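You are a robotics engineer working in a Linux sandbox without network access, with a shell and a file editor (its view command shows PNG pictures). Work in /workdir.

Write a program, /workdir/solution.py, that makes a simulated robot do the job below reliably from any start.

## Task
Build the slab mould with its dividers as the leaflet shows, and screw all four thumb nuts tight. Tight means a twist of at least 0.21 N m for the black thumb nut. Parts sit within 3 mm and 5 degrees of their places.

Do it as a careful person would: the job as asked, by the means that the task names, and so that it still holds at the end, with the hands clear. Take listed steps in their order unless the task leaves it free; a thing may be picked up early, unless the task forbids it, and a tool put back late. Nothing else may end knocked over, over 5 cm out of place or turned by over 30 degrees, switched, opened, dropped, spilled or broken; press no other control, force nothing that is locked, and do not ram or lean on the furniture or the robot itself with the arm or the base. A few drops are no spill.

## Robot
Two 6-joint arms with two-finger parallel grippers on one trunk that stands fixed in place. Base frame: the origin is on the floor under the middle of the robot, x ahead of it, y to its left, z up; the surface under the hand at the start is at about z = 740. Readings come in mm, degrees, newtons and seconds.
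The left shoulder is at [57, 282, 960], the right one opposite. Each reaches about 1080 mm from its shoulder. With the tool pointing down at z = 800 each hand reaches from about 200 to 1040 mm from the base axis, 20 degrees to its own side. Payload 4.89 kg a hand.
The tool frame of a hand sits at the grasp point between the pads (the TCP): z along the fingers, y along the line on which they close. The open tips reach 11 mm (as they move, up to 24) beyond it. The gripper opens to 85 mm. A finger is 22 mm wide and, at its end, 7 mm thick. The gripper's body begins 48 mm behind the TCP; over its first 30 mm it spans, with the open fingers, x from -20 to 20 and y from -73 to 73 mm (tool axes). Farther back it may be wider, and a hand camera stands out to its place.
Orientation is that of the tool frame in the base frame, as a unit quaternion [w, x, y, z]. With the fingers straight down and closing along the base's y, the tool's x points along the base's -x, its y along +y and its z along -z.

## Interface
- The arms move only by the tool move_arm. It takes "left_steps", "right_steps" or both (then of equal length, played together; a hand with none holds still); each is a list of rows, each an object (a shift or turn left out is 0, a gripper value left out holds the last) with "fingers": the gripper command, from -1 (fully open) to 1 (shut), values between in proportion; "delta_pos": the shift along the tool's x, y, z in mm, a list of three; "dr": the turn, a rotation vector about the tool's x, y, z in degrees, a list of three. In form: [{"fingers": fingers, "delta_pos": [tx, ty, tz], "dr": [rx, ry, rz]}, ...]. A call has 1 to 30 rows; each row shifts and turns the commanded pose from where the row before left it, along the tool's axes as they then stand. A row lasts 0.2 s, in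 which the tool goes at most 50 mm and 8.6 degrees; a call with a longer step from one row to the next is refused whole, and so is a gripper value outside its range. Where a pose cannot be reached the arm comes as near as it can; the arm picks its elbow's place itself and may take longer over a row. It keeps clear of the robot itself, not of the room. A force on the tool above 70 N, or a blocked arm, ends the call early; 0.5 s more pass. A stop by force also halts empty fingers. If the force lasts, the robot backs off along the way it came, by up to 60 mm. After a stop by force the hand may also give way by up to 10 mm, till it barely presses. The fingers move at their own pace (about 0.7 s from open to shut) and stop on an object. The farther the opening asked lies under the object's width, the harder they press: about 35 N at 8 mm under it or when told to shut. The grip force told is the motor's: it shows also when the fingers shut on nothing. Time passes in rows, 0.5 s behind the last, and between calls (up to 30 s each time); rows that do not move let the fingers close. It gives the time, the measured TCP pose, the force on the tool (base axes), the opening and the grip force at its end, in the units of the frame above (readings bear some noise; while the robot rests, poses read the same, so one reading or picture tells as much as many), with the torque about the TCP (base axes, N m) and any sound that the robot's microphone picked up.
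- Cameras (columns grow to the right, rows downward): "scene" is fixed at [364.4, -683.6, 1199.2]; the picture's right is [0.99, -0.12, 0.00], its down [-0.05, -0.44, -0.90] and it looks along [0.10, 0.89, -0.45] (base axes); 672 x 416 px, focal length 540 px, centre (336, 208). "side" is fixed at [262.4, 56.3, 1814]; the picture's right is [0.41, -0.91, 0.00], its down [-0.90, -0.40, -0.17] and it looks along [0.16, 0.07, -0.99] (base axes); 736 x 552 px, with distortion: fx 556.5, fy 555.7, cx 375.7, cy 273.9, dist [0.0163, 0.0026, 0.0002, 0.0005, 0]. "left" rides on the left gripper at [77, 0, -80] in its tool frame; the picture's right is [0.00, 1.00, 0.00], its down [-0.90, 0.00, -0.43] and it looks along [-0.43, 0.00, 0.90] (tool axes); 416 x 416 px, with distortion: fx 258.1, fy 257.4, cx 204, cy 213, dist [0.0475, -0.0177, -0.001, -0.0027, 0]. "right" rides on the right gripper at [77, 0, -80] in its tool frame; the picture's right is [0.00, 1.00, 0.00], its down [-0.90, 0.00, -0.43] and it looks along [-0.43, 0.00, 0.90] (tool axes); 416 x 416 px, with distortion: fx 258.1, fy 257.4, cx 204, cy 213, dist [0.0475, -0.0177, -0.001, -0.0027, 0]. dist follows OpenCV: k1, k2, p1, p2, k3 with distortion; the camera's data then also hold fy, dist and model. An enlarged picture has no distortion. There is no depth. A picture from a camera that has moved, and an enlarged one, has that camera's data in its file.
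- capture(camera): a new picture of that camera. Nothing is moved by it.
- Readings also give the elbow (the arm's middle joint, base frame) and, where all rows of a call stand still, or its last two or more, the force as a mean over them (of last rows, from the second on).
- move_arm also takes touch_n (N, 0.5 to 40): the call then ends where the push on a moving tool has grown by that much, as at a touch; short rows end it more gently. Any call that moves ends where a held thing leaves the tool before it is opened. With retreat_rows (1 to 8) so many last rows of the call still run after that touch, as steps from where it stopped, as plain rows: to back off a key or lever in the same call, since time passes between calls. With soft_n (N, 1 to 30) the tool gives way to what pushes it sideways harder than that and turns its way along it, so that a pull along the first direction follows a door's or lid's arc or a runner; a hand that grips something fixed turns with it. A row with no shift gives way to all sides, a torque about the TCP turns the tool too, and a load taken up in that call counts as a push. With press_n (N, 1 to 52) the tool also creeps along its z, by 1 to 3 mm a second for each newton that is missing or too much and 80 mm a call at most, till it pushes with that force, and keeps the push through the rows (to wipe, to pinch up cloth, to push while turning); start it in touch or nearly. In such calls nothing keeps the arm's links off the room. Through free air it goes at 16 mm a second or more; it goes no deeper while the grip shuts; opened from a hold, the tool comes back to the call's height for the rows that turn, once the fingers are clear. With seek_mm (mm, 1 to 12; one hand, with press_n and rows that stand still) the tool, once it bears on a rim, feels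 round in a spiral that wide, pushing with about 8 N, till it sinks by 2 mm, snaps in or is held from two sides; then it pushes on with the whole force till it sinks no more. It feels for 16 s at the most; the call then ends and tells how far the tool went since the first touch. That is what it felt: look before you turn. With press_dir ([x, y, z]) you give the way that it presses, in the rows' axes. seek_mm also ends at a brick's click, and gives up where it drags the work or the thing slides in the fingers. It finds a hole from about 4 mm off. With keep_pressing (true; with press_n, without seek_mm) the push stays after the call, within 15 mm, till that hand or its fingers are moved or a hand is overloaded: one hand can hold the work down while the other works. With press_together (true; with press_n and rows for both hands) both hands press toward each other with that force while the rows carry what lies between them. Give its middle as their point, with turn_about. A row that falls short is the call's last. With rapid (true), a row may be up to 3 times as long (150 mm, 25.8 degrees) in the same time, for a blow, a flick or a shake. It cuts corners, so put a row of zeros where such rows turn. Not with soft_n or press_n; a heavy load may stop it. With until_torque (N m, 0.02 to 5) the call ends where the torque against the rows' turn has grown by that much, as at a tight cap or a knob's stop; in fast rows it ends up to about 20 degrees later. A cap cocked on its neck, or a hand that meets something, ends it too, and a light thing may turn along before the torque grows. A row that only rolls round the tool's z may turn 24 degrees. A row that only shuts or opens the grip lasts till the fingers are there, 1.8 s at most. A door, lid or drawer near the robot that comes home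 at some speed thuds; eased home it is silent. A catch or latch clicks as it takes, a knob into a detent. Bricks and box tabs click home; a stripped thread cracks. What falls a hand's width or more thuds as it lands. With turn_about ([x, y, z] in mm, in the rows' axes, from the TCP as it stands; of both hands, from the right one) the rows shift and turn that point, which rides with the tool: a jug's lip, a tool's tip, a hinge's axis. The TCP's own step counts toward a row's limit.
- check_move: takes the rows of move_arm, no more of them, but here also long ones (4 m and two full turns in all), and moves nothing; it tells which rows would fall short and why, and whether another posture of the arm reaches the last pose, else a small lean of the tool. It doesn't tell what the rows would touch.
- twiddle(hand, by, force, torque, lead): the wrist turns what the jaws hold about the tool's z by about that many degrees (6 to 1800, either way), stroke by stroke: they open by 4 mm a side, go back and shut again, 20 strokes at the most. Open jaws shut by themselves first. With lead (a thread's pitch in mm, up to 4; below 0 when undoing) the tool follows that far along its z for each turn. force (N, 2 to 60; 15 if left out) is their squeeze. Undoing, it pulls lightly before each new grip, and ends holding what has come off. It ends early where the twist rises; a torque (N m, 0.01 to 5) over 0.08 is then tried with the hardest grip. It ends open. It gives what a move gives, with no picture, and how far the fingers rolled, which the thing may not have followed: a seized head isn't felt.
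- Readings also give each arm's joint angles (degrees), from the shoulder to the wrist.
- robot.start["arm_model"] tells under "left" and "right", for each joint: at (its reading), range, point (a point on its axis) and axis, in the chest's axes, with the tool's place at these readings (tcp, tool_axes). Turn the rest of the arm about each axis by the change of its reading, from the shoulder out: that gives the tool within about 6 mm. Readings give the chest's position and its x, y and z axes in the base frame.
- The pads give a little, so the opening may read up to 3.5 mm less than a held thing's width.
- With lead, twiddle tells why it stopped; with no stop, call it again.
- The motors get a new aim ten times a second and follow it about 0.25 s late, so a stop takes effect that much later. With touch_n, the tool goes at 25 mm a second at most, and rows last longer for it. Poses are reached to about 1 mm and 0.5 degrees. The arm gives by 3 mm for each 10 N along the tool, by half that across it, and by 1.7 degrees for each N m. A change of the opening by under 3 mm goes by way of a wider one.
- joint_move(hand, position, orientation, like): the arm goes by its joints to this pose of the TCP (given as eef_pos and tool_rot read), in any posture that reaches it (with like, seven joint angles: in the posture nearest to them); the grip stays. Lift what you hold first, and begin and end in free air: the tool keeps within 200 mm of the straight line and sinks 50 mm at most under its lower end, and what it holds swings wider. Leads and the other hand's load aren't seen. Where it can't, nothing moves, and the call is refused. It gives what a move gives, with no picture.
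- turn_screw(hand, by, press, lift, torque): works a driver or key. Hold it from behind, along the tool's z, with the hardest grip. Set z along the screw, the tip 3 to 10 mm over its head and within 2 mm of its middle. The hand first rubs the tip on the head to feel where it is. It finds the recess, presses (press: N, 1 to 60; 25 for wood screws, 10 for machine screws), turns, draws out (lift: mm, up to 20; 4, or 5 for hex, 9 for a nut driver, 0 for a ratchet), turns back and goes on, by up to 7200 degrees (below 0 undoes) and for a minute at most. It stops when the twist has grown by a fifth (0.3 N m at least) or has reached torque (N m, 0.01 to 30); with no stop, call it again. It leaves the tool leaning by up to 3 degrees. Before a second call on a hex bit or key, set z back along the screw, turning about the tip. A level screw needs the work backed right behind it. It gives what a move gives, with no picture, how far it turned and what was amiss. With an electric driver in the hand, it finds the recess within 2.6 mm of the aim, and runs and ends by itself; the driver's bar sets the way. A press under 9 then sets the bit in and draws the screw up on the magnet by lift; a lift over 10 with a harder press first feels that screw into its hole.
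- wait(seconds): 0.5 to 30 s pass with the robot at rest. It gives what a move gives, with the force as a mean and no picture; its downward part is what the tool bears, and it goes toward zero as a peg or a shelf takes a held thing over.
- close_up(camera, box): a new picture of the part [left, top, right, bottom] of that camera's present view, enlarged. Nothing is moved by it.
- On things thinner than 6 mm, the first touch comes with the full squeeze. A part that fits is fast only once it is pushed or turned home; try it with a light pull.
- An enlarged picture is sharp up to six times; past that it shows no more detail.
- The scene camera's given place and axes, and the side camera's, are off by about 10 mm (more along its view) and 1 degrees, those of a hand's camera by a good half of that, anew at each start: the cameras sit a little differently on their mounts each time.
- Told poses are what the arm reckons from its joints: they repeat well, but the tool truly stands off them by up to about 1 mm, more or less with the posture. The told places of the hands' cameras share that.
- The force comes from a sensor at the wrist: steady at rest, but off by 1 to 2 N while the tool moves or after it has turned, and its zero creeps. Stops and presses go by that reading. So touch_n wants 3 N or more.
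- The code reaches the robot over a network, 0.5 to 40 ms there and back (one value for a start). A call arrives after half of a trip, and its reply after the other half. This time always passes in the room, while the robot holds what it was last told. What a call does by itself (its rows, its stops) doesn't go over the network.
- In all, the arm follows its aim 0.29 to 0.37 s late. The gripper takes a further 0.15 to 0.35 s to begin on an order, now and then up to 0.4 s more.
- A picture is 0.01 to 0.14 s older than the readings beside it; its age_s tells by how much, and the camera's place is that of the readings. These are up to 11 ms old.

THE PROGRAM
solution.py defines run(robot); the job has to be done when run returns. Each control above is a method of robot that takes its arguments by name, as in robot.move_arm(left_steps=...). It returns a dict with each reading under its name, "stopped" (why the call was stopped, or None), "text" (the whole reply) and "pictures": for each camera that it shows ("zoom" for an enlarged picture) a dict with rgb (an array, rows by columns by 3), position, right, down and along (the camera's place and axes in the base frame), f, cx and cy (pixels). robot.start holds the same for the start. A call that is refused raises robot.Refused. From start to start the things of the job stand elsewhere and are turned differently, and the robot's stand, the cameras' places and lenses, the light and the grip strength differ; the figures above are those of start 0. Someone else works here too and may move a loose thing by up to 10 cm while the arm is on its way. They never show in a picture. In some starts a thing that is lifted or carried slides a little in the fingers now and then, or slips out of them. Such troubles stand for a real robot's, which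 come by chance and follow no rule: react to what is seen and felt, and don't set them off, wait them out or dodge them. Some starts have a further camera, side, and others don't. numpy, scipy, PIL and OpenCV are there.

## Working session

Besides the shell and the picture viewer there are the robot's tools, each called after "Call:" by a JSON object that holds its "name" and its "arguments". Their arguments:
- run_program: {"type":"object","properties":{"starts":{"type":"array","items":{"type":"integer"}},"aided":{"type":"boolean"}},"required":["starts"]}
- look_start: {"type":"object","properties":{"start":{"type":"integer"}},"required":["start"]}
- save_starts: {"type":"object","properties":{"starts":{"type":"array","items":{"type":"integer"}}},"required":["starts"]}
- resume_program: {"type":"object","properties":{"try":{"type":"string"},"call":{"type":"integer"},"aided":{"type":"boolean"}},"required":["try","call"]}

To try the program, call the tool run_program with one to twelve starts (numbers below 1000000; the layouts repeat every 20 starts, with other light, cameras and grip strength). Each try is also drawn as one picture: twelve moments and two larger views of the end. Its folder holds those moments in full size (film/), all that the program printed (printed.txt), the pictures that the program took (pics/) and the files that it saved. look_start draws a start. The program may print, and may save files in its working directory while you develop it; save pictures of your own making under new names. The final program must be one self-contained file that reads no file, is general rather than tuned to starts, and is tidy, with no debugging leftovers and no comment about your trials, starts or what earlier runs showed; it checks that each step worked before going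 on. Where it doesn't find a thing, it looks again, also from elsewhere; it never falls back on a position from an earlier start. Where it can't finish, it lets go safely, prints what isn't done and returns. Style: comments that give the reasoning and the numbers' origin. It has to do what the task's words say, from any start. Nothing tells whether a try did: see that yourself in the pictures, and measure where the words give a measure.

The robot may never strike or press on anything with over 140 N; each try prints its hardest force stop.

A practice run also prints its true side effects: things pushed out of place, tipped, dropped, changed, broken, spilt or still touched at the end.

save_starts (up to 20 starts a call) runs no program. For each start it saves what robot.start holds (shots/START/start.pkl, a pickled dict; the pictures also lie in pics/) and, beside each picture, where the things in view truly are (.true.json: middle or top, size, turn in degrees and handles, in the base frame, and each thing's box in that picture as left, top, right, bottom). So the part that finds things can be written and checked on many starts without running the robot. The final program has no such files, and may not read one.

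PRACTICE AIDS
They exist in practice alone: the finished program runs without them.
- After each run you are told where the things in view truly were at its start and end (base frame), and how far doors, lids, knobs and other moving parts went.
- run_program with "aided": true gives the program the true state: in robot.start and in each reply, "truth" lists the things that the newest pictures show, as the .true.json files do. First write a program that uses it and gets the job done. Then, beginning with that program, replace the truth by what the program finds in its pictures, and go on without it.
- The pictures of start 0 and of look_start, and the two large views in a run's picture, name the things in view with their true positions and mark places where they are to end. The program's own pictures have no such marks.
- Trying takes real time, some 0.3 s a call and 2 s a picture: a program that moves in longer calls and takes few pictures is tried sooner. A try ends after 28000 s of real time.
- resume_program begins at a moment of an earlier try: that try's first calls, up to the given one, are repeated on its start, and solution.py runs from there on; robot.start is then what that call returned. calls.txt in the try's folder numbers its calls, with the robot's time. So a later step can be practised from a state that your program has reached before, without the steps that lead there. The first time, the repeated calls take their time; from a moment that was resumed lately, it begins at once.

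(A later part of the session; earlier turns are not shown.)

Call:
{"name": "run_program", "arguments": {"starts": [5,6,7,54,0,1,2,3], "aided": true}}

```text
start 5: the program ran to its end; ended at 620 s after 379 calls; force stops 0; side effects: none; picture: runs/033_start5/film.png
truly, at the start (base frame, mm): mould base middle [597.0, 137.0, 782.0], turned -96.0 degrees; long mould wall middle [568.0, 576.0, 762.0], turned -24.0 degrees; short mould wall middle [545.0, 393.0, 762.0], turned -95.0 degrees; long divider middle [526.0, -226.0, 783.0], turned 4.0 degrees; dark batten middle [438.0, 161.0, 747.0], turned 0.0 degrees; long mould wall middle [517.0, 450.0, 762.0], turned 4.0 degrees; short mould wall middle [580.0, 329.0, 762.0], turned -83.0 degrees; long divider middle [529.0, -262.0, 783.0], turned 4.0 degrees; dark batten middle [373.0, 155.0, 747.0], turned -175.0 degrees; short divider middle [516.0, -82.0, 783.0], turned 4.0 degrees; short divider middle [518.0, -118.0, 783.0], turned 4.0 degrees; short divider middle [521.0, -154.0, 783.0], turned 4.0 degrees; short divider middle [524.0, -190.0, 783.0], turned 4.0 degrees; black thumb nut middle [422.0, -7.0, 749.0], turned -180.0 degrees; black thumb nut middle [706.0, -61.0, 749.0], turned 163.0 degrees; black thumb nut middle [366.0, -193.0, 749.0], turned -54.0 degrees
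truly, at the end (base frame, mm): mould base middle [597.0, 137.0, 782.0], turned -96.0 degrees; long mould wall middle [568.0, 576.0, 762.0], turned -24.0 degrees; short mould wall middle [545.0, 393.0, 762.0], turned -95.0 degrees; long divider middle [526.0, -226.0, 783.0], turned 4.0 degrees; dark batten middle [438.0, 161.0, 747.0], turned 0.0 degrees; long mould wall middle [517.0, 450.0, 762.0], turned 4.0 degrees; short mould wall middle [580.0, 329.0, 762.0], turned -83.0 degrees; long divider middle [529.0, -262.0, 783.0], turned 4.0 degrees; dark batten middle [373.0, 155.0, 747.0], turned -175.0 degrees; short divider middle [516.0, -82.0, 783.0], turned 4.0 degrees; short divider middle [518.0, -118.0, 783.0], turned 4.0 degrees; short divider middle [521.0, -154.0, 783.0], turned 4.0 degrees; short divider middle [524.0, -190.0, 783.0], turned 4.0 degrees; black thumb nut middle [557.0, 141.0, 766.0], turned 36.0 degrees; black thumb nut middle [706.0, -61.0, 749.0], turned 163.0 degrees; black thumb nut middle [366.0, -193.0, 749.0], turned -54.0 degrees

start 6: the program ran to its end; ended at 603 s after 378 calls; force stops 0; side effects: none; picture: runs/033_start6/film.png
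truly, at the start (base frame, mm): mould base middle [535.0, 30.0, 782.0], turned -97.0 degrees; long mould wall middle [431.0, 459.0, 762.0], turned 17.0 degrees; short mould wall middle [550.0, 311.0, 762.0], turned -79.0 degrees; long divider middle [536.0, -331.0, 783.0], turned -9.0 degrees; dark batten middle [358.0, 213.0, 747.0], turned -9.0 degrees; long mould wall middle [599.0, 370.0, 762.0], turned -1.0 degrees; short mould wall middle [562.0, 226.0, 762.0], turned -88.0 degrees; long divider middle [531.0, -367.0, 783.0], turned -9.0 degrees; dark batten middle [286.0, 86.0, 747.0], turned -3.0 degrees; short divider middle [558.0, -189.0, 783.0], turned -9.0 degrees; short divider middle [553.0, -224.0, 783.0], turned -9.0 degrees; short divider middle [547.0, -260.0, 783.0], turned -9.0 degrees; short divider middle [542.0, -296.0, 783.0], turned -9.0 degrees; black thumb nut middle [357.0, -84.0, 749.0], turned -84.0 degrees; black thumb nut middle [408.0, -263.0, 749.0], turned 122.0 degrees; black thumb nut middle [428.0, 247.0, 749.0], turned -41.0 degrees
truly, at the end (base frame, mm): mould base middle [535.0, 30.0, 782.0], turned -97.0 degrees; long mould wall middle [431.0, 459.0, 762.0], turned 17.0 degrees; short mould wall middle [550.0, 311.0, 762.0], turned -79.0 degrees; long divider middle [536.0, -331.0, 783.0], turned -9.0 degrees; dark batten middle [358.0, 213.0, 747.0], turned -9.0 degrees; long mould wall middle [599.0, 370.0, 762.0], turned -1.0 degrees; short mould wall middle [562.0, 226.0, 762.0], turned -88.0 degrees; long divider middle [531.0, -367.0, 783.0], turned -9.0 degrees; dark batten middle [286.0, 86.0, 747.0], turned -3.0 degrees; short divider middle [558.0, -189.0, 783.0], turned -9.0 degrees; short divider middle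 [553.0, -224.0, 783.0], turned -9.0 degrees; short divider middle [547.0, -260.0, 783.0], turned -9.0 degrees; short divider middle [542.0, -296.0, 783.0], turned -9.0 degrees; black thumb nut middle [574.0, 24.0, 766.0], turned -5.0 degrees; black thumb nut middle [408.0, -263.0, 749.0], turned 122.0 degrees; black thumb nut middle [495.0, 35.0, 766.0], turned 17.0 degrees

start 7: the program ran to its end; ended at 588 s after 369 calls; force stops 0; side effects: none; picture: runs/033_start7/film.png
truly, at the start (base frame, mm): mould base middle [470.0, 131.0, 782.0], turned -83.0 degrees; long mould wall middle [407.0, 518.0, 762.0], turned 175.0 degrees; short mould wall middle [493.0, 383.0, 762.0], turned -88.0 degrees; long divider middle [517.0, -220.0, 783.0], turned -6.0 degrees; dark batten middle [313.0, 316.0, 747.0], turned -4.0 degrees; long mould wall middle [413.0, 459.0, 762.0], turned 0.0 degrees; short mould wall middle [452.0, 316.0, 762.0], turned -92.0 degrees; long divider middle [513.0, -256.0, 783.0], turned -6.0 degrees; dark batten middle [241.0, 227.0, 747.0], turned -5.0 degrees; short divider middle [531.0, -77.0, 783.0], turned -6.0 degrees; short divider middle [528.0, -112.0, 783.0], turned -6.0 degrees; short divider middle [524.0, -148.0, 783.0], turned -6.0 degrees; short divider middle [520.0, -184.0, 783.0], turned -6.0 degrees; black thumb nut middle [322.0, -124.0, 749.0], turned 151.0 degrees; black thumb nut middle [325.0, -201.0, 749.0], turned -126.0 degrees; black thumb nut middle [311.0, 72.0, 749.0], turned 76.0 degrees
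truly, at the end (base frame, mm): mould base middle [470.0, 131.0, 782.0], turned -83.0 degrees; long mould wall middle [407.0, 518.0, 762.0], turned 175.0 degrees; short mould wall middle [493.0, 383.0, 762.0], turned -88.0 degrees; long divider middle [517.0, -220.0, 783.0], turned -6.0 degrees; dark batten middle [313.0, 316.0, 747.0], turned -4.0 degrees; long mould wall middle [413.0, 459.0, 762.0], turned 0.0 degrees; short mould wall middle [452.0, 316.0, 762.0], turned -92.0 degrees; long divider middle [513.0, -256.0, 783.0], turned -6.0 degrees; dark batten middle [241.0, 227.0, 747.0], turned -5.0 degrees; short divider middle [531.0, -77.0, 783.0], turned -6.0 degrees; short divider middle [528.0, -112.0, 783.0], turned -6.0 degrees; short divider middle [524.0, -148.0, 783.0], turned -6.0 degrees; short divider middle [520.0, -184.0, 783.0], turned -6.0 degrees; black thumb nut middle [322.0, -124.0, 749.0], turned 151.0 degrees; black thumb nut middle [325.0, -201.0, 749.0], turned -126.0 degrees; black thumb nut middle [430.0, 126.0, 766.0], turned -67.0 degrees

start 54: the program ran to its end; ended at 630 s after 379 calls; force stops 0; side effects: none; picture: runs/033_start54/film.png
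truly, at the start (base frame, mm): mould base middle [476.0, 135.0, 782.0], turned 91.0 degrees; long mould wall middle [432.0, 565.0, 762.0], turned -12.0 degrees; short mould wall middle [350.0, 379.0, 762.0], turned -90.0 degrees; long divider middle [461.0, -248.0, 783.0], turned -11.0 degrees; dark batten middle [314.0, 174.0, 747.0], turned -3.0 degrees; long mould wall middle [397.0, 466.0, 762.0], turned 5.0 degrees; short mould wall middle [469.0, 332.0, 762.0], turned -84.0 degrees; long divider middle [455.0, -283.0, 783.0], turned -11.0 degrees; dark batten middle [261.0, 227.0, 747.0], turned -2.0 degrees; short divider middle [488.0, -106.0, 783.0], turned -11.0 degrees; short divider middle [481.0, -142.0, 783.0], turned -11.0 degrees; short divider middle [475.0, -177.0, 783.0], turned -11.0 degrees; short divider middle [468.0, -213.0, 783.0], turned -11.0 degrees; black thumb nut middle [276.0, -4.0, 749.0], turned -154.0 degrees; black thumb nut middle [306.0, -167.0, 749.0], turned 83.0 degrees; black thumb nut middle [225.0, 89.0, 749.0], turned -19.0 degrees
truly, at the end (base frame, mm): mould base middle [476.0, 135.0, 782.0], turned 91.0 degrees; long mould wall middle [432.0, 565.0, 762.0], turned -12.0 degrees; short mould wall middle [350.0, 379.0, 762.0], turned -90.0 degrees; long divider middle [461.0, -248.0, 783.0], turned -11.0 degrees; dark batten middle [314.0, 174.0, 747.0], turned -3.0 degrees; long mould wall middle [397.0, 466.0, 762.0], turned 5.0 degrees; short mould wall middle [469.0, 332.0, 762.0], turned -84.0 degrees; long divider middle [455.0, -283.0, 783.0], turned -11.0 degrees; dark batten middle [261.0, 227.0, 747.0], turned -2.0 degrees; short divider middle [488.0, -106.0, 783.0], turned -11.0 degrees; short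 divider middle [481.0, -142.0, 783.0], turned -11.0 degrees; short divider middle [475.0, -177.0, 783.0], turned -11.0 degrees; short divider middle [468.0, -213.0, 783.0], turned -11.0 degrees; black thumb nut middle [516.0, 136.0, 766.0], turned -36.0 degrees; black thumb nut middle [306.0, -167.0, 749.0], turned 83.0 degrees; black thumb nut middle [436.0, 135.0, 766.0], turned 72.0 degrees

start 0: the program ran to its end; ended at 620 s after 378 calls; force stops 0; side effects: none; picture: runs/033_start0/film.png
truly, at the start (base frame, mm): mould base middle [525.0, 164.0, 782.0], turned -91.0 degrees; long mould wall middle [553.0, 572.0, 762.0], turned 15.0 degrees; short mould wall middle [438.0, 408.0, 762.0], turned -94.0 degrees; long divider middle [478.0, -209.0, 783.0], turned 0.0 degrees; dark batten middle [355.0, 190.0, 747.0], turned 1.0 degrees; long mould wall middle [437.0, 464.0, 762.0], turned 0.0 degrees; short mould wall middle [477.0, 352.0, 762.0], turned 96.0 degrees; long divider middle [478.0, -245.0, 783.0], turned 0.0 degrees; dark batten middle [295.0, 257.0, 747.0], turned 179.0 degrees; short divider middle [478.0, -65.0, 783.0], turned 0.0 degrees; short divider middle [478.0, -101.0, 783.0], turned 0.0 degrees; short divider middle [478.0, -137.0, 783.0], turned 0.0 degrees; short divider middle [478.0, -173.0, 783.0], turned 0.0 degrees; black thumb nut middle [640.0, -114.0, 749.0], turned -38.0 degrees; black thumb nut middle [306.0, 79.0, 749.0], turned -176.0 degrees; black thumb nut middle [337.0, -116.0, 749.0], turned -6.0 degrees
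truly, at the end (base frame, mm): mould base middle [526.0, 163.0, 782.0], turned -91.0 degrees; long mould wall middle [553.0, 572.0, 762.0], turned 15.0 degrees; short mould wall middle [438.0, 408.0, 762.0], turned -94.0 degrees; long divider middle [478.0, -209.0, 783.0], turned 0.0 degrees; dark batten middle [355.0, 190.0, 747.0], turned 1.0 degrees; long mould wall middle [437.0, 464.0, 762.0], turned 0.0 degrees; short mould wall middle [477.0, 352.0, 762.0], turned 96.0 degrees; long divider middle [478.0, -245.0, 783.0], turned 0.0 degrees; dark batten middle [295.0, 257.0, 747.0], turned 179.0 degrees; short divider middle [478.0, -65.0, 783.0], turned 0.0 degrees; short divider middle [478.0, -101.0, 783.0], turned 0.0 degrees; short divider middle [478.0, -137.0, 783.0], turned 0.0 degrees; short divider middle [478.0, -173.0, 783.0], turned 0.0 degrees; black thumb nut middle [639.0, -113.0, 749.0], turned -45.0 degrees; black thumb nut middle [618.0, 293.0, 831.0], turned -49.0 degrees; black thumb nut middle [337.0, -116.0, 749.0], turned -6.0 degrees
Trying again: the thread does not take the far right thumb nut
Trying again: the thread does not take the far right thumb nut

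start 1: the program ran to its end; ended at 625 s after 377 calls; force stops 0; side effects: none; picture: runs/033_start1/film.png
truly, at the start (base frame, mm): mould base middle [614.0, 119.0, 782.0], turned 94.0 degrees; long mould wall middle [512.0, 518.0, 762.0], turned 0.0 degrees; short mould wall middle [455.0, 421.0, 762.0], turned 99.0 degrees; long divider middle [528.0, -249.0, 783.0], turned 6.0 degrees; dark batten middle [421.0, 232.0, 747.0], turned 179.0 degrees; long mould wall middle [504.0, 617.0, 762.0], turned -166.0 degrees; short mould wall middle [566.0, 354.0, 762.0], turned -102.0 degrees; long divider middle [531.0, -285.0, 783.0], turned 6.0 degrees; dark batten middle [364.0, 222.0, 747.0], turned 4.0 degrees; short divider middle [513.0, -106.0, 783.0], turned 6.0 degrees; short divider middle [516.0, -141.0, 783.0], turned 6.0 degrees; short divider middle [520.0, -177.0, 783.0], turned 6.0 degrees; short divider middle [524.0, -213.0, 783.0], turned 6.0 degrees; black thumb nut middle [706.0, -93.0, 749.0], turned 48.0 degrees; black thumb nut middle [363.0, -163.0, 749.0], turned 146.0 degrees; black thumb nut middle [437.0, -38.0, 749.0], turned 21.0 degrees
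truly, at the end (base frame, mm): mould base middle [615.0, 119.0, 782.0], turned 93.0 degrees; long mould wall middle [512.0, 518.0, 762.0], turned 0.0 degrees; short mould wall middle [455.0, 421.0, 762.0], turned 99.0 degrees; long divider middle [528.0, -249.0, 783.0], turned 6.0 degrees; dark batten middle [421.0, 232.0, 747.0], turned 179.0 degrees; long mould wall middle [504.0, 617.0, 762.0], turned -166.0 degrees; short mould wall middle [566.0, 354.0, 762.0], turned -102.0 degrees; long divider middle [531.0, -285.0, 783.0], turned 6.0 degrees; dark batten middle [364.0, 222.0, 747.0], turned 4.0 degrees; short divider middle [513.0, -106.0, 783.0], turned 6.0 degrees; short divider middle [516.0, -141.0, 783.0], turned 6.0 degrees; short divider middle [520.0, -177.0, 783.0], turned 6.0 degrees; short divider middle [524.0, -213.0, 783.0], turned 6.0 degrees; black thumb nut middle [696.0, 256.0, 832.0], turned -49.0 degrees; black thumb nut middle [363.0, -163.0, 749.0], turned 146.0 degrees; black thumb nut middle [437.0, -37.0, 749.0], turned 16.0 degrees
Trying again: the thumb nut has slipped out of the fingers
Trying again: the thread does not take the far left thumb nut
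Trying again: the thread does not take the far left thumb nut

start 2: the program ran to its end; ended at 623 s after 388 calls; force stops 0; side effects: none; picture: runs/033_start2/film.png
truly, at the start (base frame, mm): mould base middle [633.0, 91.0, 782.0], turned -99.0 degrees; long mould wall middle [697.0, 396.0, 762.0], turned 179.0 degrees; short mould wall middle [612.0, 304.0, 762.0], turned -86.0 degrees; long divider middle [648.0, -265.0, 783.0], turned -7.0 degrees; dark batten middle [469.0, 195.0, 747.0], turned -4.0 degrees; long mould wall middle [712.0, 520.0, 762.0], turned -9.0 degrees; short mould wall middle [465.0, 449.0, 762.0], turned 160.0 degrees; long divider middle [644.0, -301.0, 783.0], turned -7.0 degrees; dark batten middle [411.0, 236.0, 747.0], turned 179.0 degrees; short divider middle [665.0, -122.0, 783.0], turned -7.0 degrees; short divider middle [661.0, -158.0, 783.0], turned -7.0 degrees; short divider middle [657.0, -194.0, 783.0], turned -7.0 degrees; short divider middle [653.0, -229.0, 783.0], turned -7.0 degrees; black thumb nut middle [450.0, -150.0, 749.0], turned 72.0 degrees; black thumb nut middle [426.0, -88.0, 749.0], turned -149.0 degrees; black thumb nut middle [428.0, -7.0, 749.0], turned 115.0 degrees
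truly, at the end (base frame, mm): mould base middle [635.0, 91.0, 782.0], turned -99.0 degrees; long mould wall middle [697.0, 396.0, 762.0], turned 179.0 degrees; short mould wall middle [612.0, 304.0, 762.0], turned -86.0 degrees; long divider middle [648.0, -265.0, 783.0], turned -7.0 degrees; dark batten middle [469.0, 195.0, 747.0], turned -4.0 degrees; long mould wall middle [712.0, 520.0, 762.0], turned -9.0 degrees; short mould wall middle [465.0, 449.0, 762.0], turned 160.0 degrees; long divider middle [644.0, -301.0, 783.0], turned -7.0 degrees; dark batten middle [411.0, 236.0, 747.0], turned 179.0 degrees; short divider middle [665.0, -122.0, 783.0], turned -7.0 degrees; short divider middle [661.0, -158.0, 783.0], turned -7.0 degrees; short divider middle [657.0, -194.0, 783.0], turned -7.0 degrees; short divider middle [653.0, -229.0, 783.0], turned -7.0 degrees; black thumb nut middle [450.0, -150.0, 749.0], turned 72.0 degrees; black thumb nut middle [389.0, -47.0, 749.0], turned -150.0 degrees; black thumb nut middle [429.0, -7.0, 749.0], turned 111.0 degrees
Trying again: the thread does not take the far left thumb nut
Trying again: the thread does not take the far left thumb nut
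Trying again: the thumb nut is no longer where it was seen
Trying again: the thread does not take the far left thumb nut

start 3: the program ran to its end; ended at 620 s after 376 calls; force stops 0; side effects: slab nut is still touched; picture: runs/033_start3/film.png
truly, at the start (base frame, mm): mould base middle [533.0, 97.0, 782.0], turned -80.0 degrees; long mould wall middle [534.0, 489.0, 762.0], turned 14.0 degrees; short mould wall middle [543.0, 348.0, 762.0], turned 79.0 degrees; long divider middle [532.0, -270.0, 783.0], turned -3.0 degrees; dark batten middle [374.0, 157.0, 747.0], turned 0.0 degrees; long mould wall middle [487.0, 411.0, 762.0], turned -3.0 degrees; short mould wall middle [488.0, 290.0, 762.0], turned -90.0 degrees; long divider middle [530.0, -306.0, 783.0], turned -3.0 degrees; dark batten middle [306.0, 173.0, 747.0], turned 8.0 degrees; short divider middle [540.0, -127.0, 783.0], turned -3.0 degrees; short divider middle [538.0, -163.0, 783.0], turned -3.0 degrees; short divider middle [536.0, -199.0, 783.0], turned -3.0 degrees; short divider middle [534.0, -235.0, 783.0], turned -3.0 degrees; black thumb nut middle [329.0, -87.0, 749.0], turned -138.0 degrees; black thumb nut middle [337.0, -342.0, 749.0], turned 107.0 degrees; black thumb nut middle [384.0, -173.0, 749.0], turned 52.0 degrees
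truly, at the end (base frame, mm): mould base middle [533.0, 98.0, 782.0], turned -80.0 degrees; long mould wall middle [534.0, 489.0, 762.0], turned 14.0 degrees; short mould wall middle [543.0, 348.0, 762.0], turned 79.0 degrees; long divider middle [532.0, -270.0, 783.0], turned -3.0 degrees; dark batten middle [374.0, 157.0, 747.0], turned 0.0 degrees; long mould wall middle [487.0, 411.0, 762.0], turned -3.0 degrees; short mould wall middle [488.0, 290.0, 762.0], turned -90.0 degrees; long divider middle [530.0, -306.0, 783.0], turned -3.0 degrees; dark batten middle [306.0, 173.0, 747.0], turned 8.0 degrees; short divider middle [540.0, -127.0, 783.0], turned -3.0 degrees; short divider middle [538.0, -163.0, 783.0], turned -3.0 degrees; short divider middle [536.0, -199.0, 783.0], turned -3.0 degrees; short divider middle [534.0, -235.0, 783.0], turned -3.0 degrees; black thumb nut middle [597.0, 244.0, 832.0], turned 109.0 degrees; black thumb nut middle [337.0, -342.0, 749.0], turned 107.0 degrees; black thumb nut middle [384.0, -173.0, 749.0], turned 52.0 degrees
Trying again: the thread does not take the far left thumb nut
Trying again: the thread does not take the far left thumb nut
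Trying again: the thread does not take the far left thumb nut
```

```bash
cd /workdir; for s in 0 1 2 3; do echo "--- $s"; grep -v "guide\|sight\|align\|inspect\|  nut \[\|boss\|saved\|guesses\|stud score" runs/033_start$s/log.txt | cut -c1-150 | head -60; done
```

```text
--- 0
mould [520.31 165.08 757.00 | 88.41 0.00 0.00] along 1.00 across 1.00 g 0.34
calib [1.98 5.36 2.56 | -0.44 -0.16 0.08] [525.01 164.48 756.86 | 88.78 0.00 0.00] 0.088 0
mould [518.67 168.83 756.86 | 88.38 0.00 0.00] along 1.00 across 1.00 g 1.23
calib [-6.52 0.81 9.93 | -0.25 0.24 -0.28] [524.23 163.47 756.17 | 88.70 0.00 0.00] 0.093 0
== far left thumb nut left t 140.4 grip [0.00 0.00 12.00 | 0.00 0.00 0.00]
missed by [1.35 -1.25 -0.47 | 0.00 0.11 0.11]
  in hand [0.57 0.05 -12.74 | 0.00 0.34 0.00]
stopped: stopped in row 21 (left hand): the force on the tool changed by as much as was asked; the commanded pose now lies on the row's line, as far a
  nut down [0.35 0.32 7.10 | -0.11 0.02 0.01]
  pull [0.21 0.02 1.10 | -150.14 0.12 0.27] [ 1.4 -2.2 -1.3]
  pull [0.10 0.11 1.70 | -150.08 -0.01 0.08] [ 1.6 -2.6 -2.6]
  (short twiddle) (170.0, False)
  twiddled 2100 True [1.09 -0.12 7.39 | -170.06 -0.19 0.27] gap 44.1
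== near left thumb nut left t 249.0 grip [0.00 0.00 12.00 | 0.00 0.00 0.00]
  in hand [0.08 0.05 -12.33 | -0.23 0.11 0.00]
stopped: stopped in row 18 (left hand): the force on the tool changed by as much as was asked; the commanded pose now lies on the row's line, as far a
  nut down [0.08 0.08 7.20 | 0.15 0.11 -0.16]
  pull [0.02 -0.20 1.00 | -150.31 0.04 0.01] [ 1.6 -0.1 -2.2]
  (short twiddle) (170.0, False)
  twiddled 2100 True [0.45 0.41 6.10 | -170.12 0.13 0.07] gap 43.7
missed by [1.80 -0.50 0.20 | -0.23 0.46 -0.23]
== far right thumb nut right t 346.0 grip [0.00 0.00 12.00 | 0.00 0.00 0.00]
missed by [-0.76 0.24 1.64 | 0.06 -0.06 0.41]
  in hand [0.54 0.48 -12.04 | -0.23 -0.11 0.00]
stopped: stopped in row 20 (right hand): the force on the tool changed by as much as was asked; the commanded pose now lies on the row's line, as far 
  nut down [-0.11 -0.23 7.30 | -0.17 0.05 -0.01]
  pull [0.39 0.13 0.80 | -149.73 0.24 0.01] [ 0.6 -0.2 -1. ]
  pull [0.47 0.34 1.40 | -149.89 0.05 0.14] [ 0.   0.2 -0. ]
  pull [0.65 0.56 2.10 | -150.05 0.21 -0.24] [-0.8  0.3 -0.8]
!! failure: the thread does not take the far right thumb nut
stopped: stopped in row 17 (right hand): the force on the tool changed by as much as was asked; the commanded pose now lies on the row's line, as far 
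== far right thumb nut right t 479.3 grip [0.00 0.00 12.00 | 0.00 0.00 0.00]
  in hand [0.08 0.43 -11.94 | 0.11 -0.34 -0.00]
stopped: stopped in row 20 (right hand): the force on the tool changed by as much as was asked; the commanded pose now lies on the row's line, as far 
  nut down [-0.56 -0.19 7.40 | 0.01 -0.25 0.24]
  pull [0.70 0.06 0.60 | -149.89 -0.38 -0.07] [ 0.1  0.2 -0.2]
  pull [0.69 0.17 1.30 | -150.15 -0.26 0.12] [-0.9 -0.  -1.2]
  pull [0.69 0.07 1.80 | -150.24 -0.36 0.18] [-0.7 -0.2 -0.2]
!! failure: the thread does not take the far right thumb nut
missed by [-0.12 0.95 2.60 | -0.12 -0.00 -0.23]
stopped: stopped in row 17 (right hand): the force on the tool changed by as much as was asked; the commanded pose now lies on the row's line, as far 
== far right thumb nut right t 610.6 grip [0.00 0.00 12.00 | 45.00 0.00 0.00]
TIME CAP
--- 1
mould [616.98 116.52 757.00 | 93.65 0.00 0.00] along 1.00 across 1.00 g -0.93
calib [6.22 -1.03 -6.52 | -0.07 -0.42 0.22] [613.49 119.80 757.26 | 93.70 0.00 0.00] 0.099 0
mould [615.96 115.20 757.26 | 93.01 0.00 0.00] along 1.00 across 1.00 g -0.81
calib [2.73 -1.43 -4.49 | -0.46 0.26 -0.16] [614.33 118.73 757.30 | 93.52 0.00 0.00] 0.087 0
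== far left thumb nut left t 143.3 grip [0.00 0.00 12.00 | 0.00 0.00 0.00]
  in hand [-0.17 -0.16 -11.70 | -0.11 0.11 0.00]
stopped: stopped in row 10 (left hand): the held thing left the tool; the commanded pose is now the measured one
!! failure: the thumb nut has slipped out of the fingers
missed by [-1.37 -1.19 -1.83 | -0.24 0.17 -0.09]
missed by [0.06 0.90 -1.73 | -0.13 0.05 -0.10]
missed by [1.58 -0.37 -0.96 | 0.34 -0.00 0.23]
== far left thumb nut left t 228.7 grip [0.00 0.00 12.00 | 0.00 0.00 0.00]
  in hand [-0.33 -0.16 -12.51 | 0.11 -0.34 0.00]
stopped: stopped in row 19 (left hand): the force on the tool changed by as much as was asked; the commanded pose now lies on the row's line, as far a
  nut down [0.15 -0.46 7.20 | -0.15 -0.26 0.08]
  pull [-0.59 -0.15 1.20 | -149.98 -0.32 0.20] [ 0.1  0.1 -0.4]
  pull [-0.61 0.05 2.20 | -149.82 -0.05 -0.24] [ 0.4 -0.2 -1.5]
  pull [-0.81 0.03 2.60 | -150.24 -0.05 -0.24] [ 0.2 -0.5  0.2]
!! failure: the thread does not take the far left thumb nut
missed by [-1.31 0.38 2.19 | -0.23 0.23 -0.23]
stopped: stopped in row 17 (left hand): the force on the tool changed by as much as was asked; the commanded pose now lies on the row's line, as far a
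  rim [490.57 -80.95 769.30 | 105.45 0.00 0.00] along 0.44 across 0.81 g 0.23 [np.float64(0.91), np.float64(0.62), np.float64(0.91), np.float64(0.84),
missed by [-1.01 -1.37 1.64 | -0.34 -0.23 -0.11]
== far left thumb nut left t 374.9 grip [0.00 0.00 12.00 | 45.00 0.00 0.00]
  in hand [-0.14 -0.12 -11.90 | -45.03 -0.11 0.00]
stopped: stopped in row 18 (left hand): the force on the tool changed by as much as was asked; the commanded pose now lies on the row's line, as far a
  nut down [0.19 -0.13 7.30 | 0.19 0.09 -0.08]
  pull [-0.49 -0.14 1.40 | -150.31 -0.11 0.10] [ 0.  -0.8 -0.8]
  pull [-0.62 0.15 2.00 | -150.21 -0.10 -0.31] [ 0.  -0.5  0.1]
  pull [-0.52 0.16 2.30 | -150.31 0.17 0.33] [ 0.1  0.  -0.2]
!! failure: the thread does not take the far left thumb nut
missed by [-1.83 1.42 1.40 | -0.26 -0.12 0.03]
stopped: stopped in row 17 (left hand): the force on the tool changed by as much as was asked; the commanded pose now lies on the row's line, as far a
== far left thumb nut left t 515.5 grip [0.00 0.00 12.00 | 45.00 0.00 0.00]
  in hand [0.04 -0.13 -11.70 | -45.03 0.11 -0.00]
stopped: stopped in row 20 (left hand): the force on the tool changed by as much as was asked; the commanded pose now lies on the row's line, as far a
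  nut down [0.18 -0.20 7.30 | 0.03 -0.01 -0.00]
  pull [-0.54 0.45 1.30 | -150.15 -0.10 0.21] [ 1.8 -3.4 -1.8]
  pull [-0.66 0.64 1.50 | -150.15 -0.17 0.11] [ 1.8 -3.5 -1.4]
  pull [-0.93 0.32 2.30 | -150.05 -0.01 0.15] [ 2.1 -3.4 -2.4]
TIME CAP
--- 2
mould [631.81 81.52 757.00 | 81.05 0.00 0.00] along 1.00 across 1.00 g -0.44
calib [4.99 3.69 -2.88 | -0.05 0.54 0.22] [633.44 90.63 757.49 | 81.14 0.00 0.00] 0.074 0
mould [633.61 88.68 757.49 | 81.02 0.00 0.00] along 1.00 across 1.00 g -1.02
calib [1.67 -1.59 -5.21 | -0.15 0.19 -0.33] [633.02 91.40 756.75 | 81.22 0.00 0.00] 0.066 0
== far left thumb nut left t 135.1 grip [0.00 0.00 12.00 | 0.00 0.00 0.00]
  in hand [-0.35 -0.02 -11.65 | -0.23 0.00 0.00]
stopped: stopped in row 19 (left hand): the force on the tool changed by as much as was asked; the commanded pose now lies on the row's line, as far a
  nut down [0.19 0.12 7.20 | 0.15 0.00 0.00]
  pull [-0.24 -0.72 1.30 | -150.38 0.06 0.10] [-0.7  1.8  0.4]
  pull [-1.00 -0.08 1.40 | -150.22 -0.06 -0.10] [ 0.3 -0.3 -0.6]
  pull [-0.97 -0.38 2.20 | -150.47 -0.10 0.06] [ 0.6 -0.9 -1.2]
!! failure: the thread does not take the far left thumb nut
missed by [-1.79 2.23 1.50 | -0.46 -0.00 -0.23]
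stopped: stopped in row 17 (left hand): the force on the tool changed by as much as was asked; the commanded pose now lies on the row's line, as far a
== far left thumb nut left t 274.4 grip [0.00 0.00 12.00 | 0.00 0.00 0.00]
  in hand [0.66 -0.06 -12.35 | 0.11 -0.11 -0.00]
stopped: stopped in row 20 (left hand): the force on the tool changed by as much as was asked; the commanded pose now lies on the row's line, as far a
  nut down [-0.37 -0.12 7.30 | 0.01 -0.12 -0.16]
  pull [0.09 0.10 1.40 | -149.89 -0.05 -0.34] [ 0.  -0.1  0. ]
  pull [0.10 0.00 1.90 | -150.24 0.01 -0.24] [ 0.   0.5 -0.6]
  pull [-0.02 0.19 2.10 | -149.99 -0.28 -0.06] [ 0.5 -0.3 -0.7]
!! failure: the thread does not take the far left thumb nut
missed by [0.20 0.30 2.10 | -0.00 0.23 -0.23]
stopped: stopped in row 17 (left hand): the force on the tool changed by as much as was asked; the commanded pose now lies on the row's line, as far a
== far left thumb nut left t 419.0 grip [0.00 0.00 12.00 | 45.00 0.00 0.00]
missed by [-1.00 -0.58 1.75 | -0.43 -0.34 -0.31]
missed by [0.07 -2.22 2.35 | 0.39 0.04 -0.11]
!!TRUE new place black thumb nut [388.0, -47.0, 749.0] yaw -150.0 tilt 0 call 298 t 446.5
!! failure: the thumb nut is no longer where it was seen
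== far left thumb nut left t 458.1 grip [0.00 0.00 12.00 | 45.00 0.00 0.00]
missed by [0.28 -1.78 -2.05 | -0.43 0.08 -0.08]
missed by [-0.37 -1.74 1.45 | 0.28 0.21 0.09]
  in hand [-0.30 -0.06 -12.25 | -44.77 -0.21 0.00]
stopped: stopped in row 20 (left hand): the force on the tool changed by as much as was asked; the commanded pose now lies on the row's line, as far a
  nut down [-0.43 -0.33 7.20 | -0.20 0.10 -0.08]
  pull [-0.44 0.36 0.90 | -149.92 0.24 0.28] [ 0.   0.1 -0.6]
  pull [-0.29 -0.23 1.40 | -150.17 0.18 0.18] [ 0.   1.4 -0.8]
  pull [-0.12 0.09 2.10 | -149.92 0.30 0.38] [ 0.  -0.3 -0.6]
!! failure: the thread does not take the far left thumb nut
missed by [0.29 0.78 1.70 | -0.11 -0.09 0.00]
stopped: stopped in row 17 (left hand): the force on the tool changed by as much as was asked; the commanded pose now lies on the row's line, as far a
== far left thumb nut left t 603.3 grip [0.00 0.00 12.00 | -45.00 0.00 0.00]
missed by [-1.47 -1.23 -0.05 | -0.43 0.01 0.16]
TIME CAP
--- 3
mould [532.07 92.71 757.00 | 100.12 0.00 0.00] along 1.00 across 1.00 g -1.00
calib [4.40 4.16 -5.12 | -0.16 0.16 0.10] [533.63 97.70 758.10 | 100.31 0.00 0.00] 0.115 0
mould [538.71 89.98 758.10 | 100.83 0.00 0.00] along 1.00 across 1.00 g -0.69
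calib [5.82 -2.27 -3.15 | 0.60 0.06 0.34] [533.01 96.94 757.87 | 100.26 0.00 0.00] 0.079 0
== far left thumb nut left t 138.2 grip [0.00 0.00 12.00 | 0.00 0.00 0.00]
  in hand [0.28 0.01 -13.23 | -0.11 -0.11 0.00]
stopped: stopped in row 18 (left hand): the force on the tool changed by as much as was asked; the commanded pose now lies on the row's line, as far a
  nut down [-0.01 0.24 7.20 | -0.06 -0.02 0.24]
  pull [0.15 -0.58 1.70 | -150.40 0.08 0.45] [ 1.6 -1.6 -0.9]
  pull [-0.09 -0.10 1.80 | -150.31 0.06 0.19] [ 1.4 -1.5 -1.1]
  pull [-0.19 -0.21 2.40 | -150.31 -0.10 0.16] [ 1.9 -2.4  0.2]
!! failure: the thread does not take the far left thumb nut
missed by [-1.20 1.07 1.10 | 0.00 -0.34 -0.12]
stopped: stopped in row 17 (left hand): the force on the tool changed by as much as was asked; the commanded pose now lies on the row's line, as far a
== far left thumb nut left t 274.4 grip [0.00 0.00 12.00 | 0.00 0.00 0.00]
  in hand [-0.54 -0.00 -12.03 | 0.00 0.11 0.00]
stopped: stopped in row 18 (left hand): the force on the tool changed by as much as was asked; the commanded pose now lies on the row's line, as far a
  nut down [0.19 -0.19 7.50 | 0.06 0.03 -0.08]
  pull [-0.56 -0.45 0.80 | -150.31 0.15 0.18] [-0.9  0.8 -0.5]
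  pull [-0.41 0.16 1.70 | -150.05 0.09 0.08] [ 0.   0.8 -1.2]
  pull [-0.70 0.04 2.00 | -150.40 0.05 0.24] [ 0.3  0.  -1.4]
!! failure: the thread does not take the far left thumb nut
missed by [-1.20 1.21 1.50 | -0.11 0.23 -0.00]
stopped: stopped in row 17 (left hand): the force on the tool changed by as much as was asked; the commanded pose now lies on the row's line, as far a
== far left thumb nut left t 408.7 grip [0.00 0.00 12.00 | 45.00 0.00 0.00]
  in hand [-0.03 -0.05 -12.03 | -44.67 0.19 -0.00]
stopped: stopped in row 18 (left hand): the force on the tool changed by as much as was asked; the commanded pose now lies on the row's line, as far a
  nut down [0.01 -0.19 7.20 | 0.07 -0.04 -0.18]
  pull [-0.75 0.52 1.71 | -150.08 -0.13 0.27] [0.  0.2 0.1]
  pull [-0.37 -0.25 1.80 | -150.08 -0.09 -0.30] [ 0.7 -0.9 -0.6]
  pull [-0.42 0.25 2.70 | -150.14 -0.09 -0.30] [ 0.5 -0.8 -0.7]
!! failure: the thread does not take the far left thumb nut
missed by [-0.69 2.40 2.41 | -0.15 0.24 0.18]
stopped: stopped in row 17 (left hand): the force on the tool changed by as much as was asked; the commanded pose now lies on the row's line, as far a
== far left thumb nut left t 543.7 grip [0.00 0.00 12.00 | 45.00 0.00 0.00]
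missed by [-1.38 -2.00 -1.07 | -0.27 -0.07 0.25]
  in hand [0.20 -0.04 -12.43 | -45.03 -0.11 0.00]
stopped: stopped in row 19 (left hand): the force on the tool changed by as much as was asked; the commanded pose now lies on the row's line, as far a
  nut down [0.04 0.46 7.40 | -0.13 0.00 -0.16]
  pull [-0.66 -0.46 1.50 | -149.89 0.27 0.00] [ 0.5 -0.4 -1.3]
TIME CAP
```

```bash
cd /workdir && for s in 5 6 7 54; do echo "--- $s"; grep  "LAID\|FOUND\|CASE\|!!\|Trace\|Error\|calib\|tumbled" runs/033_start$s/log.txt | grep -v "new place"| cut -c1-150; done; ls dev
```

```text
--- 5
calib [0.92 6.57 11.04 | 0.21 0.21 0.54] [597.20 136.58 757.13 | 83.70 0.00 0.00] 0.088 0
calib [-3.06 1.86 -7.73 | -0.13 0.58 0.46] [596.83 136.91 757.34 | 83.73 0.00 0.00] 0.105 0
LAID thumb nut on its rim [422.24 -6.30 758.34 | 0.00 0.00 0.00]
FOUND thumb nut on its rim [419.74 -7.43 769.34 | -40.61 0.00 0.00] call 188
== tumbled thumb nut on its rim left [419.74 -7.43 769.34 | -40.61 0.00 0.00] [0.00 0.00 2.00 | 0.00 0.00 0.00]
FOUND thumb nut [581.68 6.07 775.34 | 0.00 0.00 0.00] call 231
CASE DONE 0
LAID upturned thumb nut [364.33 -10.70 758.34 | 0.00 0.00 0.00]
FOUND upturned thumb nut [364.29 -11.21 758.34 | 0.00 0.00 0.00] call 311
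== tumbled upturned thumb nut left [364.29 -11.21 758.34 | 0.00 0.00 0.00] [0.00 0.00 7.00 | 0.00 0.00 0.00]
FOUND thumb nut [582.23 5.81 775.34 | 0.00 0.00 0.00] call 361
CASE DONE 1
--- 6
calib [-0.39 -1.08 1.11 | 0.17 0.43 0.08] [535.17 28.84 758.09 | 82.93 0.00 0.00] 0.056 0
calib [7.12 7.15 -3.35 | -0.17 -0.43 0.32] [535.04 29.56 757.03 | 82.94 0.00 0.00] 0.093 0
LAID upturned thumb nut [428.17 247.29 758.03 | 0.00 0.00 0.00]
FOUND upturned thumb nut [428.28 247.31 758.03 | 0.00 0.00 0.00] call 200
== tumbled upturned thumb nut left [428.28 247.31 758.03 | 0.00 0.00 0.00] [0.00 0.00 7.00 | 0.00 0.00 0.00]
FOUND thumb nut [519.12 -101.26 775.03 | 0.00 0.00 0.00] call 252
CASE DONE 0
LAID thumb nut on its rim [357.15 -84.25 758.03 | 0.00 0.00 0.00]
FOUND thumb nut on its rim [360.90 -89.47 770.09 | 30.40 0.00 0.00] call 314
== tumbled thumb nut on its rim right [360.90 -89.47 770.09 | 30.40 0.00 0.00] [0.00 0.00 2.00 | 0.00 0.00 0.00]
FOUND thumb nut [519.00 -102.98 775.03 | 0.00 0.00 0.00] call 356
CASE DONE 1
--- 7
calib [-3.23 -0.21 6.28 | -0.37 0.28 -0.62] [471.21 131.49 757.12 | 96.70 0.00 0.00] 0.094 0
calib [1.40 -2.92 -3.74 | -0.10 0.27 0.19] [469.13 130.69 756.78 | 96.84 0.00 0.00] 0.066 0
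LAID thumb nut on its rim [309.77 71.98 757.78 | 0.00 0.00 0.00]
FOUND thumb nut on its rim [308.59 71.15 768.78 | 0.22 0.00 0.00] call 186
== tumbled thumb nut on its rim left [308.59 71.15 768.78 | 0.22 0.00 0.00] [0.00 0.00 2.00 | 0.00 0.00 0.00]
FOUND thumb nut [484.77 0.42 774.78 | 0.00 0.00 0.00] call 227
CASE DONE 0
LAID upturned thumb nut [322.62 -65.92 757.78 | 0.00 0.00 0.00]
FOUND upturned thumb nut [320.97 -66.00 757.78 | 0.00 0.00 0.00] call 301
== tumbled upturned thumb nut left [320.97 -66.00 757.78 | 0.00 0.00 0.00] [0.00 0.00 7.00 | 0.00 0.00 0.00]
FOUND thumb nut [484.07 -1.34 774.78 | 0.00 0.00 0.00] call 352
CASE DONE 1
--- 54
calib [2.09 -7.05 -12.63 | -0.59 -0.08 -0.01] [477.75 134.61 757.11 | 90.77 0.00 0.00] 0.125 0
calib [0.98 -1.38 1.76 | -0.26 0.25 -0.53] [476.67 135.45 757.43 | 90.66 0.00 0.00] 0.059 0
LAID upturned thumb nut [225.16 89.28 758.43 | 0.00 0.00 0.00]
FOUND upturned thumb nut [224.78 88.57 758.43 | 0.00 0.00 0.00] call 200
== tumbled upturned thumb nut left [224.78 88.57 758.43 | 0.00 0.00 0.00] [0.00 0.00 7.00 | 0.00 0.00 0.00]
FOUND thumb nut [479.20 2.68 775.43 | 0.00 0.00 0.00] call 251
CASE DONE 0
LAID thumb nut on its rim [276.05 -3.85 758.43 | 0.00 0.00 0.00]
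FOUND thumb nut on its rim [278.21 -1.26 769.11 | -59.88 0.00 0.00] call 316
== tumbled thumb nut on its rim right [278.21 -1.26 769.11 | -59.88 0.00 0.00] [0.00 0.00 2.00 | 0.00 0.00 0.00]
FOUND thumb nut [479.15 2.67 775.43 | 0.00 0.00 0.00] call 360
CASE DONE 1
build.sh
calib.py
cfg.json
cols.py
ed.py
explib.py
harness.py
layouts.py
log.sh
meas.py
mont.py
off.py
off_state.py
pic_at.py
ramp.py
stats.py
summ.py
t_boss.py
t_calib.py
t_cam.py
t_fallen.py
t_force.py
t_guess.py
t_nuts.py
t_nuts2.py
t_survey.py
tile.py
x_drop.py
x_fallen.py
x_insert.py
x_mix.py
x_nut.py
x_nut2.py
x_nut3.py
x_nutlook.py
x_park.py
x_play.py
x_prof.py
x_side.py
x_tri.py
x_zone.py
```

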